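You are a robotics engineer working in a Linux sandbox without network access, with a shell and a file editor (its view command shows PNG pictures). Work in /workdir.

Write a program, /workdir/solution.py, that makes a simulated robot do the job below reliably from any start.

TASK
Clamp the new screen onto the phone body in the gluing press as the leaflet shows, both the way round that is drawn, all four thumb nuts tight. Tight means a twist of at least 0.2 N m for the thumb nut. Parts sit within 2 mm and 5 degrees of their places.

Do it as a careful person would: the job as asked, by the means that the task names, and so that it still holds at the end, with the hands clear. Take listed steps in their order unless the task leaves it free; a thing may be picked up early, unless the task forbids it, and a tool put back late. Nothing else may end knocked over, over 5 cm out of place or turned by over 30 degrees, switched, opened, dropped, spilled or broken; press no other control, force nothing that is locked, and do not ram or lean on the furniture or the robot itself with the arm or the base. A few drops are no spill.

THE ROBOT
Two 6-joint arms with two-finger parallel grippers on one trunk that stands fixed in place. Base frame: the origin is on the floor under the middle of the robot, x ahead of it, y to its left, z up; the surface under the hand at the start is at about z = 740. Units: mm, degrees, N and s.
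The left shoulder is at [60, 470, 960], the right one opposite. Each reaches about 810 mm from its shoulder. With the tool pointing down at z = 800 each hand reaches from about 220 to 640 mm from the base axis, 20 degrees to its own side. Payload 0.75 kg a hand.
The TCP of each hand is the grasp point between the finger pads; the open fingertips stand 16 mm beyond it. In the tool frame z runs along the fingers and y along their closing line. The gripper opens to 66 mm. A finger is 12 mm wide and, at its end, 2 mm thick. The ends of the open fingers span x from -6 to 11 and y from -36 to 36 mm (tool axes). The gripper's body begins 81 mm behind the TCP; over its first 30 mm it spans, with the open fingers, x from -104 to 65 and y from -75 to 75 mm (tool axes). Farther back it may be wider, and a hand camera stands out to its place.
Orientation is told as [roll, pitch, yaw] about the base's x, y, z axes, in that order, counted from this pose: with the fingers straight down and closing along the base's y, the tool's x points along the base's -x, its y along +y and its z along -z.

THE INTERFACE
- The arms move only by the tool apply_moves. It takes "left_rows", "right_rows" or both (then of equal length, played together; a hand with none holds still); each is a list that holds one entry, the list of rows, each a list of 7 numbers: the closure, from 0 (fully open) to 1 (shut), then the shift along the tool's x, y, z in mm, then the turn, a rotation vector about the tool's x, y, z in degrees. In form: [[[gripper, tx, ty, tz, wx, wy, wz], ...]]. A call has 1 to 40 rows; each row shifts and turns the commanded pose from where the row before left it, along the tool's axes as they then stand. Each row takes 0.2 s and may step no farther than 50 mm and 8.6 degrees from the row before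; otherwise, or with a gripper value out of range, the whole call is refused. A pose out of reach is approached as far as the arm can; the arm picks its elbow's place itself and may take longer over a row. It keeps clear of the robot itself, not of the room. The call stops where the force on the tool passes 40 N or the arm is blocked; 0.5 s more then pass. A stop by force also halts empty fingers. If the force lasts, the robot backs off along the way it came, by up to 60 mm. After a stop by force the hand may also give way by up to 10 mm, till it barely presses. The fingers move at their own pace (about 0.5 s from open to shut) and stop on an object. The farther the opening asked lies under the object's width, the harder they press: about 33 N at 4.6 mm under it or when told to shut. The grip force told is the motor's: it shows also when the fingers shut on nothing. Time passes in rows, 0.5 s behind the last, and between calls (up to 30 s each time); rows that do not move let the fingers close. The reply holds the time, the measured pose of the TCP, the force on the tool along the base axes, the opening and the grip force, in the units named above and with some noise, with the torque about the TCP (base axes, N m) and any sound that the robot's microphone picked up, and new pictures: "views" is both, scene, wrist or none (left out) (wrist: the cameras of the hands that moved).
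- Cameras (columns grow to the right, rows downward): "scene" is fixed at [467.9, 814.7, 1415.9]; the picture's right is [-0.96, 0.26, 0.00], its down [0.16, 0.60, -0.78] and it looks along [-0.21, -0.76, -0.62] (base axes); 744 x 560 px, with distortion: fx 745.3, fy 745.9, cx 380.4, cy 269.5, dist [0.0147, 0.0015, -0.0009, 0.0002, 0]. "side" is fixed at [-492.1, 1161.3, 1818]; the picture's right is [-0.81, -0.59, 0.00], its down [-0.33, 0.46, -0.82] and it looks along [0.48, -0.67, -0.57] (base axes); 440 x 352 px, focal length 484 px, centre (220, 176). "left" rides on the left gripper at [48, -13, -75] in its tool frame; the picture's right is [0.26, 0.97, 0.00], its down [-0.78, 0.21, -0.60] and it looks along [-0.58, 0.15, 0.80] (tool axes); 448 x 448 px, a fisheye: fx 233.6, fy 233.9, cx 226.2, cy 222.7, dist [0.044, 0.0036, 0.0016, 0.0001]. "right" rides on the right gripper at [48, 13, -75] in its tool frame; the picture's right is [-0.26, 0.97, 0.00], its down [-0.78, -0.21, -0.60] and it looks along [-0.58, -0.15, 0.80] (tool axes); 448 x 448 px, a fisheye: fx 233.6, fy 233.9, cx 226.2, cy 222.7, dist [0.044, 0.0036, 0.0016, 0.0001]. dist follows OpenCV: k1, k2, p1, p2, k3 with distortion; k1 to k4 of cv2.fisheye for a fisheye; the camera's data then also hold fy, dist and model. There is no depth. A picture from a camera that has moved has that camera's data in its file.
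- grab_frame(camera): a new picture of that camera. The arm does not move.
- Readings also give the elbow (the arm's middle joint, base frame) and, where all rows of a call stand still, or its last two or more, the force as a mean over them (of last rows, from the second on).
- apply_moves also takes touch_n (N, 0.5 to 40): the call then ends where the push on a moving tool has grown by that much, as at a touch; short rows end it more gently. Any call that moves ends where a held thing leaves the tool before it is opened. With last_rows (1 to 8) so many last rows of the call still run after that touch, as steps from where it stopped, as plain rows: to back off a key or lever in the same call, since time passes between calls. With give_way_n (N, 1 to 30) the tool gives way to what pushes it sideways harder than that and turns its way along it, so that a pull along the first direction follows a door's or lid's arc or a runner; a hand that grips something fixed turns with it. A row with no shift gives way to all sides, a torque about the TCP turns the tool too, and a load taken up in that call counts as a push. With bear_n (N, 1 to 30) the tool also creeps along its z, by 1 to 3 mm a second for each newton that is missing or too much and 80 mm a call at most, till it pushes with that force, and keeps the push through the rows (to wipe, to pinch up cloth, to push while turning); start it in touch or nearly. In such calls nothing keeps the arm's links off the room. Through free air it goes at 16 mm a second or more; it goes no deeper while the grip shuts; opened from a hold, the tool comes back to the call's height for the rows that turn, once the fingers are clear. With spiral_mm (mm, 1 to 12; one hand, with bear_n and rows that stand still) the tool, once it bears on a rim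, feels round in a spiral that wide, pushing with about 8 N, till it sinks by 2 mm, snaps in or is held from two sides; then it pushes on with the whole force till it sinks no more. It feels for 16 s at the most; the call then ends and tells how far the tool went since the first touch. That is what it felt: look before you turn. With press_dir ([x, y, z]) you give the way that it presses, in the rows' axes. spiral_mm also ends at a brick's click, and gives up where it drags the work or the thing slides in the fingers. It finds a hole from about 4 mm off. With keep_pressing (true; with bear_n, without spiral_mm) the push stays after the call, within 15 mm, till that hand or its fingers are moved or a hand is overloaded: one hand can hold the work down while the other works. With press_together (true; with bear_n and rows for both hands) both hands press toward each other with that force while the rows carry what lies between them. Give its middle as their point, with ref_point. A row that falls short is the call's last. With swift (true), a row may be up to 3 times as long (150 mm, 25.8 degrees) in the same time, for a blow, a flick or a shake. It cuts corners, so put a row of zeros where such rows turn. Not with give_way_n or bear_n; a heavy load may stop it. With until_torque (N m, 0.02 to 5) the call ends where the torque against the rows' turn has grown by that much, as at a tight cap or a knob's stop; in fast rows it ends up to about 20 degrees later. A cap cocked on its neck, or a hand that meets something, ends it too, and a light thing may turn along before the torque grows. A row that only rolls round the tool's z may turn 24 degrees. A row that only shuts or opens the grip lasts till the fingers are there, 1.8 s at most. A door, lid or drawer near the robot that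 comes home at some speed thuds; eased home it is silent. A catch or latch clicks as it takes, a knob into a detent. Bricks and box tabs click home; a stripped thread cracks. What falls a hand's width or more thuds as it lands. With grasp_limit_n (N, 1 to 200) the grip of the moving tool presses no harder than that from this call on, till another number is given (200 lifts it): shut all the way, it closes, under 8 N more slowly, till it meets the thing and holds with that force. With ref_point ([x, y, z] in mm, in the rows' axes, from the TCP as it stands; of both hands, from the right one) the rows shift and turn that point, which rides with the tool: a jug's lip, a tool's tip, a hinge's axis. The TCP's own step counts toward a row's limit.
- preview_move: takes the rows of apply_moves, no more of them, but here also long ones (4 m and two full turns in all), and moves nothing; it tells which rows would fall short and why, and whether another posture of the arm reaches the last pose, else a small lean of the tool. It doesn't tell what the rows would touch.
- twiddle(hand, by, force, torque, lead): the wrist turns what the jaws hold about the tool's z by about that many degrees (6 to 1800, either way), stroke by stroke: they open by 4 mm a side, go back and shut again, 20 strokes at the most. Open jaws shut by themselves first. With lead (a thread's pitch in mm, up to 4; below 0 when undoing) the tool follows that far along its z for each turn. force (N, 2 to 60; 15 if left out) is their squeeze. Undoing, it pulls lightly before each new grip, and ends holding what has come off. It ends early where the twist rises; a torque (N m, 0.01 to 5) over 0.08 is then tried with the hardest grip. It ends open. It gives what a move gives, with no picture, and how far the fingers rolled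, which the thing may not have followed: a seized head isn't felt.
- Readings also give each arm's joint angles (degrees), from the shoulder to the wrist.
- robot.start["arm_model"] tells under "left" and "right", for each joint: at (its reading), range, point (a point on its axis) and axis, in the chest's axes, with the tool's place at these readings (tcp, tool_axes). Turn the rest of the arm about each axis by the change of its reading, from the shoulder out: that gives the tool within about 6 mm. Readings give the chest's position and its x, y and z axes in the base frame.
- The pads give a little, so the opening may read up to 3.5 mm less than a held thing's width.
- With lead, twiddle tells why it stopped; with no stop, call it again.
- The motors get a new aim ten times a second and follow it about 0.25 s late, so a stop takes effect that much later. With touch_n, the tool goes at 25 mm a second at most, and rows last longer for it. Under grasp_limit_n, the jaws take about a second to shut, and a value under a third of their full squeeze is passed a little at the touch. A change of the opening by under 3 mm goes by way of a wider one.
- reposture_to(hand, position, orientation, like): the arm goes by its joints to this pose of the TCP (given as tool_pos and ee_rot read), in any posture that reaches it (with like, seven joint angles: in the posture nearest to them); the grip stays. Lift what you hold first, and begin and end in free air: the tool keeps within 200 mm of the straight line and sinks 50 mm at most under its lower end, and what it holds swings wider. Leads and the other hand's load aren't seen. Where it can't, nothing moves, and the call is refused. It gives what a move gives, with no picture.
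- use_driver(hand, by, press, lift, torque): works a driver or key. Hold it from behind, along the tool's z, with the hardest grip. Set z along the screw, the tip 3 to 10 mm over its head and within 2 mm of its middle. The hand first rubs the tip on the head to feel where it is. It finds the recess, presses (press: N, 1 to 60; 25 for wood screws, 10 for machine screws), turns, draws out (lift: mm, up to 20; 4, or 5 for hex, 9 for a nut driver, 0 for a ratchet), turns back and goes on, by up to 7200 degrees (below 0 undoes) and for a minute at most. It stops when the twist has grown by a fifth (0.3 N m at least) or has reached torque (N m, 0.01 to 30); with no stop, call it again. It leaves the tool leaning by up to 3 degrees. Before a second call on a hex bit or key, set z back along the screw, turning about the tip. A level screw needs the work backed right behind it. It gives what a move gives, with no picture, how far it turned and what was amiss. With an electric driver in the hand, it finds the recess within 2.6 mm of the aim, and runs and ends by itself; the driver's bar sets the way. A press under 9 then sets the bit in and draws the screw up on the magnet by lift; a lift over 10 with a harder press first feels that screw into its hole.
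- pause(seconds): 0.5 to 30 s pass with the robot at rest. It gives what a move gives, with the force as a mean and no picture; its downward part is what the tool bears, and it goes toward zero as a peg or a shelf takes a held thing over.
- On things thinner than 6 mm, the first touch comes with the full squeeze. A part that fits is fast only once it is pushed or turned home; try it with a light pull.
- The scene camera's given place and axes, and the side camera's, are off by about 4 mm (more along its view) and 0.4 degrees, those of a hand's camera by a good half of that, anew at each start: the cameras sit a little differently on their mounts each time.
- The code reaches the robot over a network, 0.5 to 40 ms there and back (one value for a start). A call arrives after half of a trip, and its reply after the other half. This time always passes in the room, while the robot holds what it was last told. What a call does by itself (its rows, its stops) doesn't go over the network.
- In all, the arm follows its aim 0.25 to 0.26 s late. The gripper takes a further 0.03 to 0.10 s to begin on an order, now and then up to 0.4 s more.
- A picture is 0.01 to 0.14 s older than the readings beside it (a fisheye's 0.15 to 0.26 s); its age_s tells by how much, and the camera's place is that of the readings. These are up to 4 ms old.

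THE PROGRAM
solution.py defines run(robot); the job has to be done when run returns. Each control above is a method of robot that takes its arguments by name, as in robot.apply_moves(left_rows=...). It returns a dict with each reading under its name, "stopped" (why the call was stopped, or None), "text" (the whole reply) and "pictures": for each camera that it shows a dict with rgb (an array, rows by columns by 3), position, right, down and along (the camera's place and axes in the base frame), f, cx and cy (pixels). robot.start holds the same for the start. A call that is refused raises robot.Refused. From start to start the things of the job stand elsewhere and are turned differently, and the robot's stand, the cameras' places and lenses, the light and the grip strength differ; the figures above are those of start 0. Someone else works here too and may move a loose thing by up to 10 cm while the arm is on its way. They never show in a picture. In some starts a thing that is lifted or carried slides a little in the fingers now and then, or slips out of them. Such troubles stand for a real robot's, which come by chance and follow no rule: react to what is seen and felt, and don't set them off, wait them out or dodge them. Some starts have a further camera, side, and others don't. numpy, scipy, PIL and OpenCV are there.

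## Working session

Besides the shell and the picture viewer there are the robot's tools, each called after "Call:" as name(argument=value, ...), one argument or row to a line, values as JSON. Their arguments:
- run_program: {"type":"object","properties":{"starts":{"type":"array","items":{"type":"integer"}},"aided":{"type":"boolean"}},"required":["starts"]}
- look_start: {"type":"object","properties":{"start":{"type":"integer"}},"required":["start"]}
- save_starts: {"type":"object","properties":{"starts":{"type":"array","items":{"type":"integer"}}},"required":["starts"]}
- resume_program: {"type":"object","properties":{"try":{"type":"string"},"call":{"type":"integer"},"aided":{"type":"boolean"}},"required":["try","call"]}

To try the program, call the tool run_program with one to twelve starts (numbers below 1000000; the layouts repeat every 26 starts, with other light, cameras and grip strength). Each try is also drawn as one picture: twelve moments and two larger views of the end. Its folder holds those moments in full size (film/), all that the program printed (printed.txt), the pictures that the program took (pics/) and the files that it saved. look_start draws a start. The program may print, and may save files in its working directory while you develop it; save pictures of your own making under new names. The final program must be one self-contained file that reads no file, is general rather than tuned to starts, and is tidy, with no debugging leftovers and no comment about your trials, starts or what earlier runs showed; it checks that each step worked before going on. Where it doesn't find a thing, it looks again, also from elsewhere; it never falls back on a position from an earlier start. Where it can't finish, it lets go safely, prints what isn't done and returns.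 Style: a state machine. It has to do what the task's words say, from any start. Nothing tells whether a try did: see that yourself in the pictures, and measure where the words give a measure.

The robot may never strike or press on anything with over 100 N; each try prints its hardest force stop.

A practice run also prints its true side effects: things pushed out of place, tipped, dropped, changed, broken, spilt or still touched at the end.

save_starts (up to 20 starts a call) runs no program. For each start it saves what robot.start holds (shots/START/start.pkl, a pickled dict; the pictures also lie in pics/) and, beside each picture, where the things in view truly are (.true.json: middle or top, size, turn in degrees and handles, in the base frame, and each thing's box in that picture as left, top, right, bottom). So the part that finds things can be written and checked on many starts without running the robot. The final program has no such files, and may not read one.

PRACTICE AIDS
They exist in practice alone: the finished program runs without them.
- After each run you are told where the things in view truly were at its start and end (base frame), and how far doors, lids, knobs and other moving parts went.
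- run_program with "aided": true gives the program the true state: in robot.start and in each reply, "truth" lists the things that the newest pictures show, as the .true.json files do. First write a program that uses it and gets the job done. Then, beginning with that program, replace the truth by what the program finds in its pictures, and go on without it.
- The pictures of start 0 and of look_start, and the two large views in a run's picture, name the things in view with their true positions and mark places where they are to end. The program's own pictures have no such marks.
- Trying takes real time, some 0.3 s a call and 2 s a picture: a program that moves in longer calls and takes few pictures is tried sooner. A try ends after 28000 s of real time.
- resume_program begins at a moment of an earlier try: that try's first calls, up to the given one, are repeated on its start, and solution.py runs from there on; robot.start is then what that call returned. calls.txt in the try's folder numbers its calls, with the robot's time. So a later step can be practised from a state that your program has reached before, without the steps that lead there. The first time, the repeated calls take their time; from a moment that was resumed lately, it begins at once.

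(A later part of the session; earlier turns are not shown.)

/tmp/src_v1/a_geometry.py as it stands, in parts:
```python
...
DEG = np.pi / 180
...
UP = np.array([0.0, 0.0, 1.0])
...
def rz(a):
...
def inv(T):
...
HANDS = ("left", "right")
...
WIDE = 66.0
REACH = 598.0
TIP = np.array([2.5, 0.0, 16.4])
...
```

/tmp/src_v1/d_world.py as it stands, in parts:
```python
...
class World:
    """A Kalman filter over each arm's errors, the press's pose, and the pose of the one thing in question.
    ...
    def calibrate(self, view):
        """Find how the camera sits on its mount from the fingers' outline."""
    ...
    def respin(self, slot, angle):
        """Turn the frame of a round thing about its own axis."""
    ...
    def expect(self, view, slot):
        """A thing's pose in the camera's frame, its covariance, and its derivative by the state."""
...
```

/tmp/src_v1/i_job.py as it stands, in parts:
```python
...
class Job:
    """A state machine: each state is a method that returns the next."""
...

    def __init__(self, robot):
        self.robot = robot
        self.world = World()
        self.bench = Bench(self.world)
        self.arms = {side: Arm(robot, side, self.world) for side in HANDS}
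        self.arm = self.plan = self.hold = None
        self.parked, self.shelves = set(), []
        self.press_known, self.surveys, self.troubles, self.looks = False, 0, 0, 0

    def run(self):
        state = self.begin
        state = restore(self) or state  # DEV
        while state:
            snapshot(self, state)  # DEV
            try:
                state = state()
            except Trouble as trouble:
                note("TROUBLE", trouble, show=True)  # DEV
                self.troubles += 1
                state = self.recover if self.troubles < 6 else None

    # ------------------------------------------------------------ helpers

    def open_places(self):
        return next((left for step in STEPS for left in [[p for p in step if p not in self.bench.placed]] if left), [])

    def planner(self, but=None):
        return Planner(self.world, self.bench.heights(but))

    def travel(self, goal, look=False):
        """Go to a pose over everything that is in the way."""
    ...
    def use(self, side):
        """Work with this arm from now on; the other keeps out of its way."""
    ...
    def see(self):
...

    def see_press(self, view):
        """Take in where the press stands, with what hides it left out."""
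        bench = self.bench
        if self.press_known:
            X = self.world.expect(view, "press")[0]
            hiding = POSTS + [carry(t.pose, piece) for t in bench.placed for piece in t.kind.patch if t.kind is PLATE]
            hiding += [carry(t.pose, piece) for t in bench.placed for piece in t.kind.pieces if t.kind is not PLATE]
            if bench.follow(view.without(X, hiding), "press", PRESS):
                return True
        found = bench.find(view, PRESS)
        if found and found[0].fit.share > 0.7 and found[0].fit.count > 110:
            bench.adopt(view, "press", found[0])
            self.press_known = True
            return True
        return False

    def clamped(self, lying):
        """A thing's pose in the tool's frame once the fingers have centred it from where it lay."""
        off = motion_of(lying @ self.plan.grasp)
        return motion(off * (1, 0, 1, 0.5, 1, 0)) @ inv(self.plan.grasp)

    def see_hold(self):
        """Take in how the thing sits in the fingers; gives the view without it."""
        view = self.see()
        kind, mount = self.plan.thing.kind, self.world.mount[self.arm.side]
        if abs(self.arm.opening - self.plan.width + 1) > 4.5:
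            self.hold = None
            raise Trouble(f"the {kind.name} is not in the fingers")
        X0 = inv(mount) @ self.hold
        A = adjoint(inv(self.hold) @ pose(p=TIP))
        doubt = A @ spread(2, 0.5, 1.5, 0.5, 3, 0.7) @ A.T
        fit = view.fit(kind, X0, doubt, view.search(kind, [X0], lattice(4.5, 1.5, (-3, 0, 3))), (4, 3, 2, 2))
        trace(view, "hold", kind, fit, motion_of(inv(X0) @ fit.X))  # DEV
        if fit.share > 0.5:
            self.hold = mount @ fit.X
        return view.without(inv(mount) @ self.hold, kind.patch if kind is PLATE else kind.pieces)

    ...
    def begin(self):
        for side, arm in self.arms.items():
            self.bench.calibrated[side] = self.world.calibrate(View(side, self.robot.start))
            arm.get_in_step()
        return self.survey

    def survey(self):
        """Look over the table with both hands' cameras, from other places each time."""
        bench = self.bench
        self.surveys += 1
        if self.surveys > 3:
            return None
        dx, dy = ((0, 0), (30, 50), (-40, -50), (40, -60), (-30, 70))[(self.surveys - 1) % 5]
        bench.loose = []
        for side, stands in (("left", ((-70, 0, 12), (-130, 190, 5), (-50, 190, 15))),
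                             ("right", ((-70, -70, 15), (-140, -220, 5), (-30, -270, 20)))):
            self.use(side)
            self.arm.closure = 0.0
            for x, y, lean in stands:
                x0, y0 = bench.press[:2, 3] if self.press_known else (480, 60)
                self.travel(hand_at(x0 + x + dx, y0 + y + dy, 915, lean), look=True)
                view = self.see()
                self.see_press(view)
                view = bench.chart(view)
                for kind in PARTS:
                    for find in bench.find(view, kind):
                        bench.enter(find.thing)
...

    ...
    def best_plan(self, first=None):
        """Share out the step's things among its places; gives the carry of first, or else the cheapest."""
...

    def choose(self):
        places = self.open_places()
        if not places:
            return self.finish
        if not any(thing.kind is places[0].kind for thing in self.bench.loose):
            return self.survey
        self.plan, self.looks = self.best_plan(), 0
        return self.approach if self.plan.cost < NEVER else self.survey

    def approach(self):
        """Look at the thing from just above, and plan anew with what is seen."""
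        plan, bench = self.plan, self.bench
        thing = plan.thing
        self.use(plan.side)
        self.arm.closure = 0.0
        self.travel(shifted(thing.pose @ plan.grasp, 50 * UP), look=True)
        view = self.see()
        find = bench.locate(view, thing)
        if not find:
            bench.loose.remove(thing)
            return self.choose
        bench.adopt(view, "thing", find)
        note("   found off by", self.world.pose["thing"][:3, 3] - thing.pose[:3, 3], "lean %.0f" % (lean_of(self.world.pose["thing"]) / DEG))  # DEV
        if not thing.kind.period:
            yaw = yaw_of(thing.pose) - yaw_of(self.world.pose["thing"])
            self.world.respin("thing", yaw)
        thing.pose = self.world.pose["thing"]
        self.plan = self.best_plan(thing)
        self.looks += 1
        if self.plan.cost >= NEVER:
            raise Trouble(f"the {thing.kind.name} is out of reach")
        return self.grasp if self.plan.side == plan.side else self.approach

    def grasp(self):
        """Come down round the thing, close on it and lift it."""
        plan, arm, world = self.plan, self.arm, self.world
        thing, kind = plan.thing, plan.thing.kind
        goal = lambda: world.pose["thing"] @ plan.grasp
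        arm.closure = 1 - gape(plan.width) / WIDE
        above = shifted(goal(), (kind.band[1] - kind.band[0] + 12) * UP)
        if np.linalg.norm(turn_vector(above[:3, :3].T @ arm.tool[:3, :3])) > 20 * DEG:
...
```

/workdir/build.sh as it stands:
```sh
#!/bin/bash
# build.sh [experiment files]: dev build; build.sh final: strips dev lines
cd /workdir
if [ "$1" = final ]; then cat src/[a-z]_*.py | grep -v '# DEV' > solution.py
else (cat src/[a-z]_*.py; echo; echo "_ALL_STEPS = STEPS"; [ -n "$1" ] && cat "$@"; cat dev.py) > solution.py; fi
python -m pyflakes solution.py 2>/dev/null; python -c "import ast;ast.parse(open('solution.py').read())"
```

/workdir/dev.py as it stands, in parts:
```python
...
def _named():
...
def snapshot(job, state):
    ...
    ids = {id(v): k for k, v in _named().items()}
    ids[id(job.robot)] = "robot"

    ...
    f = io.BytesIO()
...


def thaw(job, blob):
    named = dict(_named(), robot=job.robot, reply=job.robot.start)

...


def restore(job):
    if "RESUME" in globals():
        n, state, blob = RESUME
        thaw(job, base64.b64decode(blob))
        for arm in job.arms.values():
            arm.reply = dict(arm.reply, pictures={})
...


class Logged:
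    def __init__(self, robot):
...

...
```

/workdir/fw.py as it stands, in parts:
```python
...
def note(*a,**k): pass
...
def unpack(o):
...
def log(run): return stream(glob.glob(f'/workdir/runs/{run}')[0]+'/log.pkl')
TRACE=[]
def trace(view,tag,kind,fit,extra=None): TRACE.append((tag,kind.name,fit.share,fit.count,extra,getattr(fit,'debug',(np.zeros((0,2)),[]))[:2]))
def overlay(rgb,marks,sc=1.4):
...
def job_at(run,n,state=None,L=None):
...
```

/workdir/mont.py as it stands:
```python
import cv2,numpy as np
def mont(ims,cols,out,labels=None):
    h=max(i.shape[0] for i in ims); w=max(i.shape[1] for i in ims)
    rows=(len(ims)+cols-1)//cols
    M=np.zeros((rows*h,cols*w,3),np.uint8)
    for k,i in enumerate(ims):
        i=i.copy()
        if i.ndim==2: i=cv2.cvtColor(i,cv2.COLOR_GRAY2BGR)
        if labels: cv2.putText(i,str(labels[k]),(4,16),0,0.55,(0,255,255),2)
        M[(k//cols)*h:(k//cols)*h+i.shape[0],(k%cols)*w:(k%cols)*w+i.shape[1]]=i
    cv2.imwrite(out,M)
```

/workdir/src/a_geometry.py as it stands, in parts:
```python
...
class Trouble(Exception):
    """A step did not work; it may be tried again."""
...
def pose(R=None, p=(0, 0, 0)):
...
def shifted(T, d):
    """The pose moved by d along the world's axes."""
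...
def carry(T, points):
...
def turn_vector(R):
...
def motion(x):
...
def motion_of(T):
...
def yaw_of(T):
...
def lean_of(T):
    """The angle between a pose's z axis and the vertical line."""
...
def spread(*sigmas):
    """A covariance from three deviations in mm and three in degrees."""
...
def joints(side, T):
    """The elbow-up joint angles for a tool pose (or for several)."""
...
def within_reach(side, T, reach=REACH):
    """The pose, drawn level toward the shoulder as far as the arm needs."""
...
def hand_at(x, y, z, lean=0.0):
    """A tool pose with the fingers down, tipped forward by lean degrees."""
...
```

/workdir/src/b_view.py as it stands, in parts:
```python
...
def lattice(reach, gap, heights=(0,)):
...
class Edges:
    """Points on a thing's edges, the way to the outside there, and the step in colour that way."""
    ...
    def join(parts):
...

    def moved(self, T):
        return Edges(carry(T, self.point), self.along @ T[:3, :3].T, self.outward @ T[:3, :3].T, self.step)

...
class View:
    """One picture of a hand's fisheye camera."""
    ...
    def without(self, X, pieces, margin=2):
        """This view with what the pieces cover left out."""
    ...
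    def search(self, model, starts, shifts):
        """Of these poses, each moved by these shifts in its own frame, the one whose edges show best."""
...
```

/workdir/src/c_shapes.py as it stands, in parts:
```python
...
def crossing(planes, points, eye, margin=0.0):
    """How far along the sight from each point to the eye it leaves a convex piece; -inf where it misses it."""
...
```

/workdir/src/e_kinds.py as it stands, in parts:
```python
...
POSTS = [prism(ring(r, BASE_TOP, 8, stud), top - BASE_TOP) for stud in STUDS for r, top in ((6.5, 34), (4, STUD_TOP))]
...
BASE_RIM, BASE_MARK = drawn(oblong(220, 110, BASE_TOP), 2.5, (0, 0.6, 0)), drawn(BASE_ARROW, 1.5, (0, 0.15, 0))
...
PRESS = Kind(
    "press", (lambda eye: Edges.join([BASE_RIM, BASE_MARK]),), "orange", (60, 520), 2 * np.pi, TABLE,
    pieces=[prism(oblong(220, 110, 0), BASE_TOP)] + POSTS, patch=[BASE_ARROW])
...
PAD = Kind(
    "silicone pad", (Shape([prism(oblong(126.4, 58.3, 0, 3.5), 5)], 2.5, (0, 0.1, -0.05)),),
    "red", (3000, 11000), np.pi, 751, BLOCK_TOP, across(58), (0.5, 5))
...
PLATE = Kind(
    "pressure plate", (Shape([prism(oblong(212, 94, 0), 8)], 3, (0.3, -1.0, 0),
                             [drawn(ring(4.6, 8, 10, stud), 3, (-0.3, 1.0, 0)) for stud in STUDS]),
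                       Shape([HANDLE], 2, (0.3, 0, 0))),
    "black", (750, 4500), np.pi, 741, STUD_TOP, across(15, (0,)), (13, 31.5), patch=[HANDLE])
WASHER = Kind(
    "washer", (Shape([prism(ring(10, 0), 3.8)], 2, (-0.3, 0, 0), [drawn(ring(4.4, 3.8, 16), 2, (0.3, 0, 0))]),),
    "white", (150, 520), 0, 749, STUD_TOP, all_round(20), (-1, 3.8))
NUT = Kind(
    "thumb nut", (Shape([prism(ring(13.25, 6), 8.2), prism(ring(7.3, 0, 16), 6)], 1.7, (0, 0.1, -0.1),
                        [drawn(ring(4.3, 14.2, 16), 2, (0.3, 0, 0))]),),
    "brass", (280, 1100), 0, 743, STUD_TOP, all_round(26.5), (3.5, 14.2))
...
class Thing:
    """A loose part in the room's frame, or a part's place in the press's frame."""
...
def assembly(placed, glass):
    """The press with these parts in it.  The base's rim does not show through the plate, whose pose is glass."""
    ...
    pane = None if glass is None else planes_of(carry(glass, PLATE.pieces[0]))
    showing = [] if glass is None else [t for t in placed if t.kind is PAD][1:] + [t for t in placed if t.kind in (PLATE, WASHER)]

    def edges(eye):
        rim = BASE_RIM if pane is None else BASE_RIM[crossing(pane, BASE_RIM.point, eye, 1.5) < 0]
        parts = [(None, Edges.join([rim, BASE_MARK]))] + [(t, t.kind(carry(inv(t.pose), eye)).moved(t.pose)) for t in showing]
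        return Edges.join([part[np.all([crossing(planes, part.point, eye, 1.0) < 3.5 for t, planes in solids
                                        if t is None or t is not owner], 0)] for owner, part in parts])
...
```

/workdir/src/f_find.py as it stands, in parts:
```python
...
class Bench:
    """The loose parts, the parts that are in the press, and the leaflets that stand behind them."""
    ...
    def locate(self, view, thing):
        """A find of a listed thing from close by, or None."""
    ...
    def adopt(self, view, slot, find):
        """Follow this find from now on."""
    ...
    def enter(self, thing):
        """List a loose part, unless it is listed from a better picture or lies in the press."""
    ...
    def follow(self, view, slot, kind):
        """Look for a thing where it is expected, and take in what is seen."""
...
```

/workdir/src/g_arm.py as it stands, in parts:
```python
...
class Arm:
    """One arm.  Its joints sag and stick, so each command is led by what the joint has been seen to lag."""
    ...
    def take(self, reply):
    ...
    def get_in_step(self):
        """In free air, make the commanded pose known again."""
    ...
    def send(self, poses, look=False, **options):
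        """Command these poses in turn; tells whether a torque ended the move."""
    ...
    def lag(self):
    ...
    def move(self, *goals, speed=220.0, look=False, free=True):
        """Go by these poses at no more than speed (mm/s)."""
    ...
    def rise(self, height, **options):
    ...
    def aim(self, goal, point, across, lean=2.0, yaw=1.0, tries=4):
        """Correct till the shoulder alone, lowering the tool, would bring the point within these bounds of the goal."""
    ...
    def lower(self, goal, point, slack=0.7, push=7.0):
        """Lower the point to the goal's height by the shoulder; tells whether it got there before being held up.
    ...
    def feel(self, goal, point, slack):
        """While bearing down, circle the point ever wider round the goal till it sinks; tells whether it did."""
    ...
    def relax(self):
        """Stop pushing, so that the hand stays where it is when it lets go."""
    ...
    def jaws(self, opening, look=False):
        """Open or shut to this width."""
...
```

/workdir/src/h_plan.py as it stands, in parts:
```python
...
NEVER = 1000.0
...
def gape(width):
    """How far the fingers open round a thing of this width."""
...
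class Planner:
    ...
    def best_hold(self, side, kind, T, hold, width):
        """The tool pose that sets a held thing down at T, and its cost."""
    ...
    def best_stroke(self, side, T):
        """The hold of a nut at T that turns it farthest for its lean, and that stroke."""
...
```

```bash
cd /workdir && python - <<'E'
def sub(path, old, new, n=1):
    s=open(path).read(); assert s.count(old)>=1,(path,old); open(path,'w').write(s.replace(old,new,n))
def between(path, a, b, new):
    s=open(path).read(); i=s.index(a); j=s.index(b,i) if b else len(s); open(path,'w').write(s[:i]+new+s[j:])
J='src/i_job.py'
between(J,'    def __init__(self, robot):','    # ------------------------------------------------------------ helpers','''    def __init__(self, robot):
        self.world = World()
        self.bench = Bench(self.world)
        self.arms = {side: Arm(robot, side, self.world) for side in HANDS}
        self.arm = self.plan = self.hold = self.lost = None
        self.parked, self.shelves, self.tight = set(), [], []
        self.press_known, self.surveys, self.troubles = False, 0, 0

    def run(self):
        state = self.begin
        while state:
            snapshot(self, state)  # DEV
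            try:
                state = state()
            except Trouble as trouble:
                note("TROUBLE", trouble, show=True)  # DEV
                self.troubles += 1
                state = self.recover if self.troubles < 6 else self.finish if self.troubles < 9 else None
        for step in STEPS:
            left = [place for place in step if place not in (self.tight if place.kind is NUT else self.bench.placed)]
            if left:
                print(f"Not done: {len(left)} x {left[0].kind.name}")

''')
between(J,'    def see_press(self, view):','        found = bench.find(view, PRESS)','''    def see_press(self, view):
        """Take in where the press stands."""
        bench = self.bench
        if self.press_known:
            placed = list(bench.placed.values())
            glass = next((t.pose for t in placed if t.kind is PLATE), None)
            if self.hold is not None and self.plan.thing.kind is PLATE:
                glass = inv(bench.press) @ self.arm.tool @ self.hold
            if bench.follow(view, "press", assembly(placed, glass)):
                return True
''')
sub(J,'''            self.hold = None
            raise Trouble(f"the {kind.name} is not in the fingers")''','''            raise Trouble(f"the {kind.name} is not in the fingers")''')
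sub(J,'        if abs(self.arm.opening - self.plan.width + 1) > 4.5:\n','        if not self.gripping(self.plan.width):\n')
sub(J,'''    def clamped(self, lying):''','''    def gripping(self, width):
        return abs(self.arm.opening - width + 1) < 4.5

    def clamped(self, lying):''')
sub(J,'''            self.bench.calibrated[side] = self.world.calibrate(View(side, self.robot.start))''','''            self.bench.calibrated[side] = self.world.calibrate(arm.view())''')
sub(J,'''        if self.surveys > 3:
            return None
        dx, dy = ((0, 0), (30, 50), (-40, -50), (40, -60), (-30, 70))[(self.surveys - 1) % 5]
''','''        if self.surveys > 3:
            return self.finish
        dx, dy = ((0, 0), (30, 50), (-40, -50))[self.surveys - 1]
''')
between(J,'    def choose(self):',None,'''    def choose(self):
        places = self.open_places()
        if not places:
            return self.next_nut
        if not any(thing.kind is places[0].kind for thing in self.bench.loose):
            return self.survey
        self.plan = self.best_plan()
        return self.approach if self.plan.cost < NEVER else self.survey

    def approach(self):
        """Look at the thing from just above, and plan anew with what is seen."""
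        plan, bench = self.plan, self.bench
        thing = plan.thing
        self.use(plan.side)
        self.arm.closure = 0.0
        self.travel(shifted(thing.pose @ plan.grasp, 50 * UP), look=True)
        view = self.see()
        find = bench.locate(view, thing)
        if not find:
            bench.loose.remove(thing)
            self.lost = thing
            return self.seek
        bench.adopt(view, "thing", find)
        note("   found off by", self.world.pose["thing"][:3, 3] - thing.pose[:3, 3], "lean %.0f" % (lean_of(self.world.pose["thing"]) / DEG))  # DEV
        if not thing.kind.period:
            self.world.respin("thing", yaw_of(thing.pose) - yaw_of(self.world.pose["thing"]))
        thing.pose = self.world.pose["thing"]
        self.plan = self.best_plan(thing)
        if self.plan.cost >= NEVER:
            raise Trouble(f"the {thing.kind.name} is out of reach")
        return self.grasp if self.plan.side == plan.side else self.approach

    def grasp(self):
        """Come down round the thing, close on it and lift it."""
        plan, arm, world = self.plan, self.arm, self.world
        thing, kind = plan.thing, plan.thing.kind
        goal = lambda: world.pose["thing"] @ plan.grasp
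        arm.closure = 1 - gape(plan.width) / WIDE
        above = shifted(goal(), (kind.band[1] - kind.band[0] + 12) * UP)
        if np.linalg.norm(turn_vector(above[:3, :3].T @ arm.tool[:3, :3])) > 20 * DEG:
            self.travel(above, look=True)
        else:
            arm.move(above, look=True)
        if not self.bench.follow(self.see(), "thing", kind):
            raise Trouble(f"the {kind.name} is not where it was")
        thing.pose = world.pose["thing"]
        self.come_round(goal())
        lying = inv(arm.tool) @ thing.pose
        arm.jaws(0)
        note("   gripped", arm.opening, motion_of(plan.grasp @ lying) / [1, 1, 1, DEG, DEG, DEG])  # DEV
        self.hold = self.clamped(lying)
        self.bench.loose.remove(thing)
        arm.rise(28, look=True)
        self.see_hold()
        if not kind.small and not thing.fallen:
            self.shelves.append((kind, thing.pose))
        return self.insert if plan.place else self.lay_down

    def come_round(self, goal):
        """Bring the open fingers down to a grasp."""
        self.arm.move(shifted(goal, 7 * UP), speed=60)
        self.arm.aim(goal, TIP, across=1.4, lean=2.0, yaw=2.0)
        self.arm.lower(goal, TIP, push=5)

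    def lay_down(self):
        """Set the thing on its spot, to be taken anew."""
        plan, arm = self.plan, self.arm
        kind = plan.thing.kind
        goal, _ = self.planner().best_hold(arm.side, kind, plan.spot, self.hold, plan.width)
        foot = self.hold[:3, 3]
        self.travel(shifted(goal, 22 * UP))
        arm.move(shifted(goal, 7 * UP), speed=60)
        arm.aim(goal, foot, across=3, lean=2.5, yaw=4)
        arm.lower(shifted(goal, -8 * UP), foot, push=5)
        note("   laid at", arm.miss(goal, foot))  # DEV
        thing = Thing(kind, arm.tool @ self.hold)
        self.let_go()
        self.bench.loose.append(thing)
        self.plan = self.best_plan(thing)
        return self.approach if self.plan.cost < NEVER else self.choose

    def let_go(self, look=False):
        arm = self.arm
        arm.relax()
        self.hold = None
        arm.jaws(gape(self.plan.width))
        arm.rise(35, look=look)

    def insert(self):
        """Bring the thing over its place, aim it by eye, and lower it."""
        plan, arm, bench = self.plan, self.arm, self.bench
        kind, planner, place = plan.thing.kind, self.planner(), bench.press @ plan.place.pose
        stroke = planner.stroke(arm.side, shifted(place, 8 * UP), self.hold) if kind is NUT else []
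        tool = shifted(stroke[0], -8 * UP) if len(stroke) else planner.best_hold(arm.side, kind, place, self.hold, plan.width)[0]
        seat = inv(bench.press) @ tool @ self.hold
        goal = lambda z: shifted(bench.press @ seat @ inv(self.hold), (z - seat[2, 3]) * UP)
        self.travel(goal(kind.gate + 25), look=True)
        if not self.see_press(self.see_hold()):
            raise Trouble("the press is not to be seen")
        for _ in range(4):
            arm.move(within_reach(arm.side, goal(kind.gate + 8), REACH + 3), speed=60, look=True)
            self.see_press(self.see_hold())
            lowest = kind.gate if kind is NUT else seat[2, 3] + max(0, 0.7 - carry(inv(self.hold), TIP)[2])
            if self.sink(goal, lowest) and (kind is not NUT or self.catch_thread(goal(lowest))):
                note("   seated", arm.miss(goal(seat[2, 3]), self.hold[:3, 3]))  # DEV
                self.let_go(look=True)
                return self.check
            note("   not in", arm.miss(goal(kind.gate), self.hold[:3, 3]))  # DEV
            arm.move(within_reach(arm.side, goal(kind.gate + 18), REACH + 3), speed=60)
        raise Trouble(f"the {kind.name} does not go into its place")

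    def sink(self, goal, lowest):
        """Work the held thing down to its lowest height in the press; goal gives the tool's pose for a height."""
        arm, kind, foot = self.arm, self.plan.thing.kind, self.hold[:3, 3]
        lean, yaw = (2.0, 2.0) if kind.small else (1.2, 0.6)
        coax = lambda T, slack: arm.lower(T, foot, slack) or (arm.feel(T, foot, slack) and arm.lower(T, foot, slack))
        arm.aim(goal(kind.gate), foot, across=1.0, lean=lean, yaw=yaw)
        if kind.gate - lowest < 5:
            missed = arm.lower(goal(lowest - 4), foot) and kind is NUT
            centred = not missed and arm.aim(goal(lowest), foot, across=0.9, lean=2 * lean, yaw=1.5 * yaw, tries=6)
            return centred or (not missed and np.hypot(*arm.miss(goal(lowest), foot)[:2]) < 1.4)
        if not coax(goal(kind.gate - 4), 1.0):
            return False
        if kind.gate - lowest > 10:
            arm.move(goal(lowest + 3), speed=30, free=False)
        arm.lower(goal(lowest - 2), foot, push=5)
        return arm.miss(goal(lowest), foot)[2] > -1.8 or coax(goal(lowest), 1.8)

    def catch_thread(self, start):
        """Turn the held nut onto its stud, and try it with a light pull."""
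        arm = self.arm
        stroke = self.planner().stroke(arm.side, start @ self.hold, self.hold)
        arm.trace([shifted(T, -5 * UP) for T in stroke], free=False)
        note("   first stroke", len(stroke), arm.miss(start, self.hold[:3, 3])[:3], arm.twist)  # DEV
        height = arm.tool[2, 3]
        arm.rise(12, free=False)
        note("   pulled up", arm.tool[2, 3] - height, arm.opening)  # DEV
        return arm.tool[2, 3] - height < 4 and self.gripping(self.plan.width)

    def seating(self, place, heights):
        """How far a part lies from its place (shift and turn) and the fit, if the present picture shows it there."""
        kind, view = place.kind, self.see()
        self.see_press(view)
        press = self.world.expect(view, "press")[0]
        X0 = press @ place.pose
        if kind not in (WASHER, NUT):
            view = view.without(press, POSTS, 1)
        fit = view.fit(kind, X0, spread(2, 2, 4, 1.5, 1.5, 3 if kind.period else 0.01),
                       view.search(kind, [X0], lattice(3, 1.5, heights)), (4, 3, 2, 2))
        trace(view, "check", kind, fit, motion_of(inv(X0) @ fit.X))  # DEV
        return (motion_of(inv(X0) @ fit.X), fit) if fit.share > 0.5 and fit.count > 20 else (None, fit)

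    def check(self):
        """See that the thing sits in its place."""
        kind, place = self.plan.thing.kind, self.plan.place
        off, fit = self.seating(place, (4, 7, 10) if kind is NUT else (0, 3, 6))
        level = np.zeros(6)
        if off is not None and not kind.small:
            free = [0, 1, 5]
            level[free] = np.linalg.solve(fit.info[np.ix_(free, free)] + np.eye(3), (fit.info @ off)[free])
        note("   level", level / [1, 1, 1, DEG, DEG, DEG])  # DEV
        self.bench.placed[place] = Thing(kind, place.pose @ motion(level))
        self.troubles = self.surveys = 0
        return self.screw if kind is NUT else self.choose

    def screw(self):
        """Run the nut down its stud, stroke by stroke, and tighten it."""
        arm, bench, place = self.arm, self.bench, self.plan.place
        width = NUT.grips[0][3]
        hold, stroke = self.planner(but=place).best_stroke(arm.side, bench.press @ place.pose)
        stroke = inv(bench.press) @ stroke
        note("   stroke of", len(stroke), "lean %.0f" % (lean_of(hold) / DEG))  # DEV
        arm.closure = 1 - gape(width) / WIDE
        self.travel(shifted(bench.press @ stroke[0], 32 * UP), look=True)
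        off, _ = self.seating(place, (0, 3, 6, 9))
        height = 7 if off is None else off[2]
        fast = stroke[::-3 if lean_of(hold) < 5 * DEG else -2][::-1]
        at = lambda poses: [shifted(bench.press @ T, height * UP) for T in poses]
        self.come_round(at(stroke)[0])
        for k in range(40):
            arm.jaws(0)
            note("   grip", arm.opening, arm.miss(at(stroke)[0], TIP))  # DEV
            if not self.gripping(width):
                raise Trouble("the thumb nut is not on its stud")
            if k and ended:
                for i in range(60):
                    arm.send([arm.command @ pose(rz(1.5 * DEG))])
                    note("   tighten", i, arm.twist, arm.lag() / DEG, joints(arm.side, arm.read)[5] / DEG, arm.reply[arm.side + "_moment"])
                    if arm.twist > 0.6:
                        break
                break
            ended = arm.trace(at(fast), free=False, swift=True, until_torque=0.15)
            note("   turned", ended, arm.twist, arm.lag() / DEG, joints(arm.side, arm.read)[5] / DEG, arm.miss(at(stroke)[-1], TIP)[:3])  # DEV
            arm.relax()
            arm.jaws(gape(width))
            here = np.abs(joints(arm.side, np.array(at(fast)))[:, 5] - joints(arm.side, arm.tool)[5]).argmin()
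            arm.trace(at(fast[:here + 1])[::-1] + at(stroke[:1]), free=False, swift=True, look=k % 2 == 0)
            if k % 2 == 0:
                off, _ = self.seating(place, (height - 3, height))
                height = height if off is None else off[2]
            miss = arm.miss(at(stroke)[0], TIP)
            note("   back", height, miss)  # DEV
            if miss[2] > 2.5:
                self.come_round(at(stroke)[0])
            elif np.hypot(*miss[:2]) > 2.5 or miss[2] < -2.5:
                arm.aim(at(stroke)[0], TIP, across=1.8, lean=2.5, yaw=4)
                arm.lower(at(stroke)[0], TIP, slack=1.5, push=5)
        self.let_go(look=True)
        self.seating(place, (0, 3))
        arm.get_in_step()
        return self.choose

    def next_nut(self):
        return self.finish

    def seek(self):
        """Look for a thing that fell or was moved, round where it last was."""
        bench, lost = self.bench, self.lost
        self.arm.closure = 0.0
        for dx, dy in ((-90, 0), (-50, 60), (-110, -70)):
            self.travel(hand_at(lost.pose[0, 3] + dx, lost.pose[1, 3] + dy, 880), look=True)
            view = self.see()
            self.see_press(view)
            known = len(bench.loose)
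            for raised in (0, 1, 16, 32):
                for find in bench.find(view, lost.kind, raised):
                    bench.enter(find.thing)
            if len(bench.loose) > known:
                break
        return self.choose

    def recover(self):
        """Come clear, and go on with what the hand still holds, or look for what it has lost."""
        arm = self.arm
        if self.hold is not None:
            self.lost = Thing(self.plan.thing.kind, arm.tool @ self.hold)
            arm.jaws(0)
            if self.gripping(self.plan.width):
                arm.rise(30)
                arm.get_in_step()
                return self.insert if self.plan.place else self.lay_down
        lost, self.hold = self.hold is not None, None
        arm.jaws(max(arm.opening + 13, WIDE * (1 - arm.closure)))
        arm.rise(40)
        arm.get_in_step()
        return self.seek if lost else self.choose

    def finish(self):
        self.use(None)


def run(robot):
    Job(robot).run()
''')
sub('src/i_job.py','''        self.plan, self.looks = self.best_plan(), 0''','''        self.plan = self.best_plan()''') if 'self.looks' in open(J).read() else None
sub('dev.py','    ids[id(job.robot)] = "robot"','    ids[id(job.arms["left"].robot)] = "robot"')
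sub('dev.py','named = dict(_named(), robot=job.robot, reply=job.robot.start)','named = dict(_named(), robot=job.arms["left"].robot, reply=job.arms["left"].robot.start)')
between('dev.py','def restore(job):','class Logged:','def restore(job):\n    pass\n\n\n')
E
cat > exp.py <<'E'

_run0 = run
def run(robot):
    global STEPS
    T = robot.start["truth"]
    T = T if isinstance(T, list) else sum(T.values(), [])
    base = [t for t in T if t["name"] == "press base"][0]
    if base["centre"][1] > 100:
        STEPS = STEPS[1:2] + STEPS[5:]
    _run0(robot)
E
./build.sh exp.py; cat > t44.py <<'E'
exec(open('fw.py').read())
# offline: press through the glass, with an old snapshot
L=log('011_start3');J=job_at('011_start3',256,'insert',L)
J.bench.placed={p:Thing(p.kind,p.pose) for p in J.bench.placed}
J.arm.take(unpack(L[257]))
t=time.time();print(J.see_press(J.see_hold()),time.time()-t)
for t in TRACE: print(t[:5])
cv2.imwrite('v/s.png',overlay(L[257]['pictures']['left']['rgb'],[(*t[5],t[0]) for t in TRACE],1.6))
P=J.planner();print([ (s,len(P.best_stroke(s,J.bench.press@p.pose)[1]),round(lean_of(P.best_stroke(s,J.bench.press@p.pose)[0])/DEG)) for p in STEPS[7] for s in HANDS])
E
python t44.py
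```

```text
False 0.24311470985412598
('hold', 'pressure plate', np.float64(0.7935483870967742), 123, array([-0.14, -0.  , -0.09,  0.  ,  0.  , -0.  ]))
('follow', 'press', np.float64(0.19230769230769232), 20, array([ 0.51,  0.02, -0.07, -0.  , -0.  ,  0.  ]))
[('left', 9, 33), ('right', 19, 7), ('left', 44, 0), ('right', 6, 45), ('left', 44, 0), ('right', 9, 33), ('left', 14, 27), ('right', 44, 0)]
```

View /workdir/v/s.png

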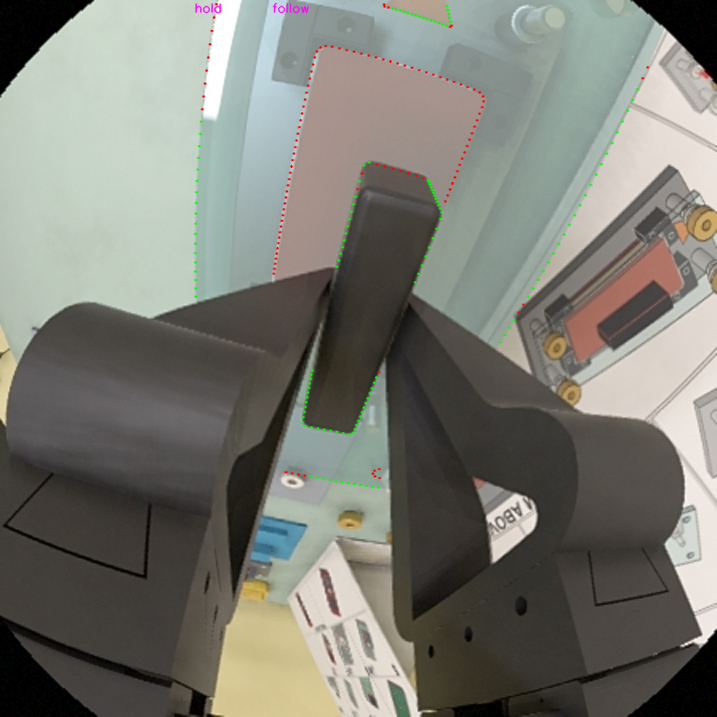

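```bash
cd /workdir && python - <<'E'
def sub(path, old, new, n=1):
    s=open(path).read(); assert s.count(old)>=1,(path,old); open(path,'w').write(s.replace(old,new,n))
sub('src/b_view.py','''    def moved(self, T):
        return Edges(carry(T, self.point), self.along @ T[:3, :3].T, self.outward @ T[:3, :3].T, self.step)''','''    def moved(self, T, gain):
        return Edges(carry(T, self.point), self.along @ T[:3, :3].T, self.outward @ T[:3, :3].T, gain * self.step)''')
sub('src/e_kinds.py','''    showing = [] if glass is None else [t for t in placed if t.kind is PAD][1:] + [t for t in placed if t.kind in (PLATE, WASHER)]
''','''    showing = [(t, 4) for t in placed if t.kind is PAD][-1:] + [(t, 1) for t in placed if t.kind in (PLATE, WASHER)]
''')
sub('src/e_kinds.py','''        rim = BASE_RIM if pane is None else BASE_RIM[crossing(pane, BASE_RIM.point, eye, 1.5) < 0]
        parts = [(None, Edges.join([rim, BASE_MARK]))] + [(t, t.kind(carry(inv(t.pose), eye)).moved(t.pose)) for t in showing]
''','''        parts = [(None, BASE_RIM), (None, BASE_MARK)]
        if pane is not None:
            parts = [(None, BASE_RIM[crossing(pane, BASE_RIM.point, eye, 1.5) < 0]), (None, BASE_MARK.moved(np.eye(4), 2))]
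            parts += [(t, t.kind(carry(inv(t.pose), eye)).moved(t.pose, gain)) for t, gain in showing]
''')
E
python t44.py; ./build.sh exp.py
```

```text
True 0.11461305618286133
('hold', 'pressure plate', np.float64(0.7935483870967742), 123, array([-0.14, -0.  , -0.09,  0.  ,  0.  , -0.  ]))
('follow', 'press', np.float64(0.9056603773584906), 96, array([ 0.79,  0.87, -0.3 ,  0.  , -0.  , -0.  ]))
[('left', 9, 33), ('right', 19, 7), ('left', 44, 0), ('right', 6, 45), ('left', 44, 0), ('right', 9, 33), ('left', 14, 27), ('right', 44, 0)]
```

Call:
run_program(
  starts=[24,8,13,21,3,16],
  aided=true,
)

```text
start 24: the program ran to its end; ended at 660 s after 414 calls; force stops 0; side effects: none; picture: runs/014_start24/film.png
truly, at the start (base frame, mm): press base middle [431.0, 118.0, 767.0], turned -90.0 degrees; corner block middle [269.0, -52.0, 753.0], turned 66.0 degrees; nylon washer middle [285.0, -119.0, 755.0], turned -90.0 degrees; corner block middle [272.0, -167.0, 753.0], turned 89.0 degrees; nylon washer middle [351.0, -119.0, 755.0], turned -90.0 degrees; corner block middle [346.0, -72.0, 753.0], turned 85.0 degrees; nylon washer middle [417.0, -120.0, 755.0], turned -90.0 degrees; corner block middle [459.0, -80.0, 753.0], turned -168.0 degrees; nylon washer middle [483.0, -120.0, 755.0], turned -90.0 degrees; silicone pad middle [305.0, 369.0, 755.0], turned 4.0 degrees; silicone pad middle [458.0, 379.0, 755.0], turned 4.0 degrees; phone body middle [465.0, 290.0, 757.0], turned -176.0 degrees; new screen middle [311.0, 279.0, 754.0], turned -176.0 degrees; pressure plate middle [270.0, 92.0, 756.0], turned -88.0 degrees; thumb nut middle [333.0, -188.0, 750.0], turned 153.0 degrees; thumb nut middle [659.0, -161.0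, 747.0], turned 78.0 degrees
truly, at the end (base frame, mm): press base middle [429.0, 119.0, 767.0], turned -90.0 degrees; corner block middle [155.0, 38.0, 750.0], turned 60.0 degrees; nylon washer middle [463.0, 212.0, 785.0], turned -51.0 degrees; corner block middle [141.0, -79.0, 749.0], turned 81.0 degrees; nylon washer middle [396.0, 27.0, 785.0], turned -74.0 degrees; corner block middle [223.0, 6.0, 755.0], turned 78.0 degrees; nylon washer middle [463.0, 28.0, 785.0], turned -86.0 degrees; corner block middle [278.0, 111.0, 748.0], turned 40.0 degrees; nylon washer middle [395.0, 211.0, 785.0], turned -46.0 degrees; silicone pad middle [429.0, 121.0, 756.0], turned -90.0 degrees; silicone pad middle [458.0, 379.0, 755.0], turned 4.0 degrees; phone body middle [465.0, 290.0, 757.0], turned -176.0 degrees; new screen middle [311.0, 279.0, 754.0], turned -176.0 degrees; pressure plate middle [430.0, 120.0, 791.0], turned -90.0 degrees; thumb nut middle [396.0, 27.0, 801.0], turned -107.0 degrees; thumb nut middle [659.0, -161.0, 747.0], turned 78.0 degrees
300 487s TROUBLE the press is not to be seen
388 620s TROUBLE the left arm was stopped: stopped in row 1 (left hand): the held thing left the tool; the commanded pose is now the measured one
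401 642s TROUBLE the press is not to be seen
404 645s TROUBLE the press is not to be seen
407 648s TROUBLE the press is not to be seen
410 652s TROUBLE the press is not to be seen
413 655s TROUBLE the press is not to be seen
Not done: 4 x thumb nut
cpu 90 s

start 8: the program ran to its end; ended at 475 s after 199 calls; force stops 0; side effects: none; picture: runs/014_start8/film.png
truly, at the start (base frame, mm): press base middle [438.0, 117.0, 767.0], turned 92.0 degrees; corner block middle [367.0, -162.0, 753.0], turned -70.0 degrees; nylon washer middle [285.0, -101.0, 755.0], turned -93.0 degrees; corner block middle [619.0, -144.0, 748.0], turned 142.0 degrees; nylon washer middle [351.0, -104.0, 755.0], turned -93.0 degrees; corner block middle [391.0, -64.0, 753.0], turned -167.0 degrees; nylon washer middle [416.0, -107.0, 755.0], turned -93.0 degrees; corner block middle [496.0, -35.0, 753.0], turned -33.0 degrees; nylon washer middle [482.0, -110.0, 755.0], turned -93.0 degrees; silicone pad middle [296.0, 376.0, 755.0], turned -1.0 degrees; silicone pad middle [450.0, 373.0, 755.0], turned -1.0 degrees; phone body middle [449.0, 283.0, 757.0], turned 179.0 degrees; new screen middle [295.0, 286.0, 754.0], turned 179.0 degrees; pressure plate middle [303.0, 120.0, 756.0], turned -90.0 degrees; thumb nut middle [264.0, -204.0, 747.0], turned 13.0 degrees; thumb nut middle [437.0, -69.0, 752.0], turned -180.0 degrees
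truly, at the end (base frame, mm): press base middle [438.0, 117.0, 767.0], turned 92.0 degrees; corner block middle [367.0, -162.0, 753.0], turned -70.0 degrees; nylon washer middle [401.0, 207.0, 785.0], turned -46.0 degrees; corner block middle [619.0, -144.0, 748.0], turned 142.0 degrees; nylon washer middle [350.0, -104.0, 755.0], turned -93.0 degrees; corner block middle [391.0, -64.0, 753.0], turned -167.0 degrees; nylon washer middle [408.0, 24.0, 785.0], turned -76.0 degrees; corner block middle [495.0, -34.0, 753.0], turned -33.0 degrees; nylon washer middle [476.0, 26.0, 785.0], turned -92.0 degrees; silicone pad middle [438.0, 117.0, 756.0], turned -88.0 degrees; silicone pad middle [450.0, 373.0, 755.0], turned -1.0 degrees; phone body middle [449.0, 283.0, 757.0], turned 179.0 degrees; new screen middle [295.0, 286.0, 754.0], turned 179.0 degrees; pressure plate middle [438.0, 117.0, 791.0], turned -87.0 degrees; thumb nut middle [264.0, -204.0, 747.0], turned 13.0 degrees; thumb nut middle [437.0, -68.0, 752.0], turned -180.0 degrees
Not done: 1 x washer
Not done: 4 x thumb nut
cpu 158 s

start 13: the program ran to its end; ended at 572 s after 247 calls; force stops 0; side effects: none; picture: runs/014_start13/film.png
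truly, at the start (base frame, mm): press base middle [463.0, 121.0, 767.0], turned -94.0 degrees; corner block middle [270.0, -193.0, 748.0], turned -136.0 degrees; nylon washer middle [281.0, -112.0, 755.0], turned -90.0 degrees; corner block middle [310.0, -68.0, 753.0], turned 107.0 degrees; nylon washer middle [347.0, -112.0, 755.0], turned -90.0 degrees; corner block middle [396.0, -32.0, 753.0], turned -33.0 degrees; nylon washer middle [413.0, -112.0, 755.0], turned -90.0 degrees; corner block middle [463.0, -58.0, 753.0], turned 64.0 degrees; nylon washer middle [479.0, -112.0, 755.0], turned -90.0 degrees; silicone pad middle [308.0, 375.0, 755.0], turned 0.0 degrees; silicone pad middle [462.0, 375.0, 755.0], turned 0.0 degrees; phone body middle [462.0, 285.0, 757.0], turned -180.0 degrees; new screen middle [308.0, 285.0, 754.0], turned -180.0 degrees; pressure plate middle [300.0, 102.0, 756.0], turned -87.0 degrees; thumb nut middle [431.0, -165.0, 752.0], turned -39.0 degrees; thumb nut middle [349.0, -204.0, 747.0], turned -87.0 degrees
truly, at the end (base frame, mm): press base middle [463.0, 121.0, 767.0], turned -94.0 degrees; corner block middle [270.0, -193.0, 748.0], turned -136.0 degrees; nylon washer middle [504.0, 211.0, 785.0], turned -60.0 degrees; corner block middle [311.0, -68.0, 753.0], turned 107.0 degrees; nylon washer middle [435.0, 215.0, 785.0], turned 102.0 degrees; corner block middle [397.0, -33.0, 753.0], turned -33.0 degrees; nylon washer middle [422.0, 32.0, 785.0], turned -79.0 degrees; corner block middle [464.0, -58.0, 753.0], turned 64.0 degrees; nylon washer middle [525.0, 1.0, 742.0], turned -100.0 degrees; silicone pad middle [465.0, 122.0, 756.0], turned -94.0 degrees; silicone pad middle [462.0, 375.0, 755.0], turned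 0.0 degrees; phone body middle [462.0, 285.0, 757.0], turned 180.0 degrees; new screen middle [308.0, 285.0, 754.0], turned 180.0 degrees; pressure plate middle [462.0, 122.0, 791.0], turned -94.0 degrees; thumb nut middle [432.0, -165.0, 752.0], turned -39.0 degrees; thumb nut middle [349.0, -204.0, 747.0], turned -87.0 degrees
207 408s TROUBLE the right arm was stopped: stopped in row 4 (right hand): the held thing left the tool; the commanded pose is now the measured one
Not done: 1 x washer
Not done: 4 x thumb nut
cpu 187 s

start 21: the program ran to its end; ended at 630 s after 377 calls; force stops 8, the hardest at 62 N; side effects: none; picture: runs/014_start21/film.png
truly, at the start (base frame, mm): press base middle [434.0, 59.0, 767.0], turned -93.0 degrees; corner block middle [280.0, -99.0, 753.0], turned -90.0 degrees; nylon washer middle [281.0, -162.0, 755.0], turned -90.0 degrees; corner block middle [410.0, -228.0, 753.0], turned 15.0 degrees; nylon washer middle [347.0, -162.0, 755.0], turned -90.0 degrees; corner block middle [414.0, -101.0, 753.0], turned 90.0 degrees; nylon washer middle [413.0, -162.0, 755.0], turned -90.0 degrees; corner block middle [583.0, -249.0, 748.0], turned -91.0 degrees; nylon washer middle [479.0, -162.0, 755.0], turned -90.0 degrees; silicone pad middle [306.0, 335.0, 755.0], turned -2.0 degrees; silicone pad middle [460.0, 329.0, 755.0], turned -2.0 degrees; phone body middle [457.0, 239.0, 757.0], turned 178.0 degrees; new screen middle [303.0, 245.0, 754.0], turned 178.0 degrees; pressure plate middle [277.0, 74.0, 756.0], turned -92.0 degrees; thumb nut middle [468.0, -231.0, 750.0], turned -124.0 degrees; thumb nut middle [270.0, -213.0, 752.0], turned 167.0 degrees
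truly, at the end (base frame, mm): press base middle [434.0, 59.0, 767.0], turned -93.0 degrees; corner block middle [409.0, 123.0, 762.0], turned 87.0 degrees; nylon washer middle [235.0, -92.0, 758.0], turned -93.0 degrees; corner block middle [459.0, -4.0, 762.0], turned -94.0 degrees; nylon washer middle [285.0, -152.0, 748.0], turned -38.0 degrees; corner block middle [403.0, -1.0, 762.0], turned 177.0 degrees; nylon washer middle [405.0, 153.0, 785.0], turned -68.0 degrees; corner block middle [466.0, 120.0, 762.0], turned -3.0 degrees; nylon washer middle [396.0, -31.0, 785.0], turned -100.0 degrees; silicone pad middle [434.0, 60.0, 772.0], turned -93.0 degrees; silicone pad middle [434.0, 60.0, 756.0], turned -93.0 degrees; phone body middle [433.0, 60.0, 763.0], turned -93.0 degrees; new screen middle [433.0, 60.0, 768.0], turned -93.0 degrees; pressure plate middle [433.0, 60.0, 791.0], turned -93.0 degrees; thumb nut middle [467.0, -235.0, 752.0], turned -130.0 degrees; thumb nut middle [211.0, -144.0, 750.0], turned 151.0 degrees
267 427s TROUBLE the washer is not in the fingers
342 544s TROUBLE the right arm was stopped: stopped in row 1 (right hand): the held thing left the tool; the commanded pose is now the measured one
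366 618s TROUBLE the right arm was stopped: stopped in row 4 (right hand): the force on the tool passed its limit at 50 N (the readings are from after the stop); the commanded pose is now the measured one
368 619s TROUBLE the right arm was stopped: stopped in row 2 (right hand): the force on the tool passed its limit at 40 N (the readings are from after the stop); the commanded pose is now the measured one
370 622s TROUBLE the right arm was stopped: stopped in row 2 (right hand): the force on the tool passed its limit at 46 N (the readings are from after the stop); the commanded pose is now the measured one
372 624s TROUBLE the right arm was stopped: stopped in row 2 (right hand): the force on the tool passed its limit at 47 N (the readings are from after the stop); the commanded pose is now the measured one
374 626s TROUBLE the right arm was stopped: stopped in row 2 (right hand): the force on the tool passed its limit at 48 N (the readings are from after the stop); the commanded pose is now the measured one
375 628s TROUBLE the right arm was stopped: stopped in row 2 (right hand): the force on the tool passed its limit at 46 N (the readings are from after the stop); the commanded pose is now the measured one
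376 628s TROUBLE the right arm was stopped: stopped in row 2 (right hand): the force on the tool passed its limit at 62 N (the readings are from after the stop); the commanded pose is now the measured one
377 630s TROUBLE the right arm was stopped: stopped in row 2 (right hand): the force on the tool passed its limit at 57 N (the readings are from after the stop); the commanded pose is now the measured one
Not done: 2 x washer
Not done: 4 x thumb nut
cpu 110 s

start 3: the program ran to its end; ended at 919 s after 427 calls; force stops 0; side effects: none; picture: runs/014_start3/film.png
truly, at the start (base frame, mm): press base middle [465.0, 22.0, 767.0], turned -87.0 degrees; corner block middle [286.0, -277.0, 753.0], turned 137.0 degrees; nylon washer middle [281.0, -212.0, 755.0], turned -90.0 degrees; corner block middle [441.0, -303.0, 748.0], turned -27.0 degrees; nylon washer middle [347.0, -212.0, 755.0], turned -90.0 degrees; corner block middle [359.0, -300.0, 748.0], turned 57.0 degrees; nylon washer middle [413.0, -212.0, 755.0], turned -90.0 degrees; corner block middle [426.0, -128.0, 753.0], turned -29.0 degrees; nylon washer middle [479.0, -212.0, 755.0], turned -90.0 degrees; silicone pad middle [308.0, 275.0, 755.0], turned 0.0 degrees; silicone pad middle [462.0, 275.0, 755.0], turned 0.0 degrees; phone body middle [462.0, 185.0, 757.0], turned -180.0 degrees; new screen middle [308.0, 185.0, 754.0], turned -180.0 degrees; pressure plate middle [267.0, 12.0, 756.0], turned -88.0 degrees; thumb nut middle [617.0, -313.0, 747.0], turned -114.0 degrees; thumb nut middle [552.0, -288.0, 747.0], turned 148.0 degrees
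truly, at the end (base frame, mm): press base middle [465.0, 22.0, 767.0], turned -87.0 degrees; corner block middle [496.0, -39.0, 762.0], turned -87.0 degrees; nylon washer middle [185.0, -244.0, 755.0], turned -30.0 degrees; corner block middle [434.0, 83.0, 762.0], turned 93.0 degrees; nylon washer middle [219.0, -187.0, 755.0], turned -31.0 degrees; corner block middle [440.0, -41.0, 762.0], turned -177.0 degrees; nylon washer middle [251.0, -131.0, 755.0], turned -31.0 degrees; corner block middle [491.0, 86.0, 762.0], turned 2.0 degrees; nylon washer middle [286.0, -13.0, 742.0], turned 162.0 degrees; silicone pad middle [465.0, 22.0, 772.0], turned 92.0 degrees; silicone pad middle [464.0, 23.0, 756.0], turned -88.0 degrees; phone body middle [464.0, 22.0, 763.0], turned -88.0 degrees; new screen middle [464.0, 23.0, 768.0], turned -87.0 degrees; pressure plate middle [465.0, 22.0, 791.0], turned -87.0 degrees; thumb nut middle [617.0, -313.0, 747.0], turned -114.0 degrees; thumb nut middle [552.0, -288.0, 747.0], turned 148.0 degrees
40 97s TROUBLE the corner block is not in the fingers
296 617s TROUBLE the washer is not in the fingers
325 674s TROUBLE the washer is not in the fingers
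334 698s TROUBLE the washer is not where it was
359 754s TROUBLE the washer is not in the fingers
Not done: 4 x washer
Not done: 4 x thumb nut
cpu 242 s

start 16: the program ran to its end; ended at 626 s after 414 calls; force stops 0; side effects: none; picture: runs/014_start16/film.png
truly, at the start (base frame, mm): press base middle [457.0, 18.0, 767.0], turned -93.0 degrees; corner block middle [296.0, -162.0, 753.0], turned 115.0 degrees; nylon washer middle [281.0, -212.0, 755.0], turned -90.0 degrees; corner block middle [359.0, -146.0, 753.0], turned -4.0 degrees; nylon washer middle [347.0, -212.0, 755.0], turned -90.0 degrees; corner block middle [410.0, -131.0, 753.0], turned 39.0 degrees; nylon washer middle [413.0, -212.0, 755.0], turned -90.0 degrees; corner block middle [482.0, -260.0, 753.0], turned -86.0 degrees; nylon washer middle [479.0, -212.0, 755.0], turned -90.0 degrees; silicone pad middle [309.0, 272.0, 755.0], turned -1.0 degrees; silicone pad middle [463.0, 271.0, 755.0], turned -1.0 degrees; phone body middle [462.0, 181.0, 757.0], turned 179.0 degrees; new screen middle [308.0, 182.0, 754.0], turned 179.0 degrees; pressure plate middle [300.0, 4.0, 756.0], turned -85.0 degrees; thumb nut middle [376.0, -298.0, 747.0], turned -6.0 degrees; thumb nut middle [565.0, -248.0, 747.0], turned 5.0 degrees
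truly, at the end (base frame, mm): press base middle [457.0, 18.0, 767.0], turned -93.0 degrees; corner block middle [426.0, -43.0, 762.0], turned 177.0 degrees; nylon washer middle [496.0, 108.0, 785.0], turned -54.0 degrees; corner block middle [432.0, 82.0, 762.0], turned 87.0 degrees; nylon washer middle [427.0, 112.0, 785.0], turned -67.0 degrees; corner block middle [488.0, 79.0, 762.0], turned -3.0 degrees; nylon washer middle [418.0, -72.0, 785.0], turned -94.0 degrees; corner block middle [482.0, -46.0, 762.0], turned -93.0 degrees; nylon washer middle [486.0, -76.0, 785.0], turned -73.0 degrees; silicone pad middle [458.0, 18.0, 772.0], turned -93.0 degrees; silicone pad middle [457.0, 18.0, 756.0], turned -92.0 degrees; phone body middle [456.0, 17.0, 763.0], turned -92.0 degrees; new screen middle [456.0, 19.0, 768.0], turned -93.0 degrees; pressure plate middle [457.0, 18.0, 791.0], turned -93.0 degrees; thumb nut middle [376.0, -298.0, 747.0], turned -6.0 degrees; thumb nut middle [565.0, -248.0, 747.0], turned 5.0 degrees
398 600s TROUBLE the press is not to be seen
401 604s TROUBLE the press is not to be seen
404 607s TROUBLE the press is not to be seen
407 610s TROUBLE the press is not to be seen
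410 614s TROUBLE the press is not to be seen
413 617s TROUBLE the press is not to be seen
Not done: 4 x thumb nut
cpu 93 s
```

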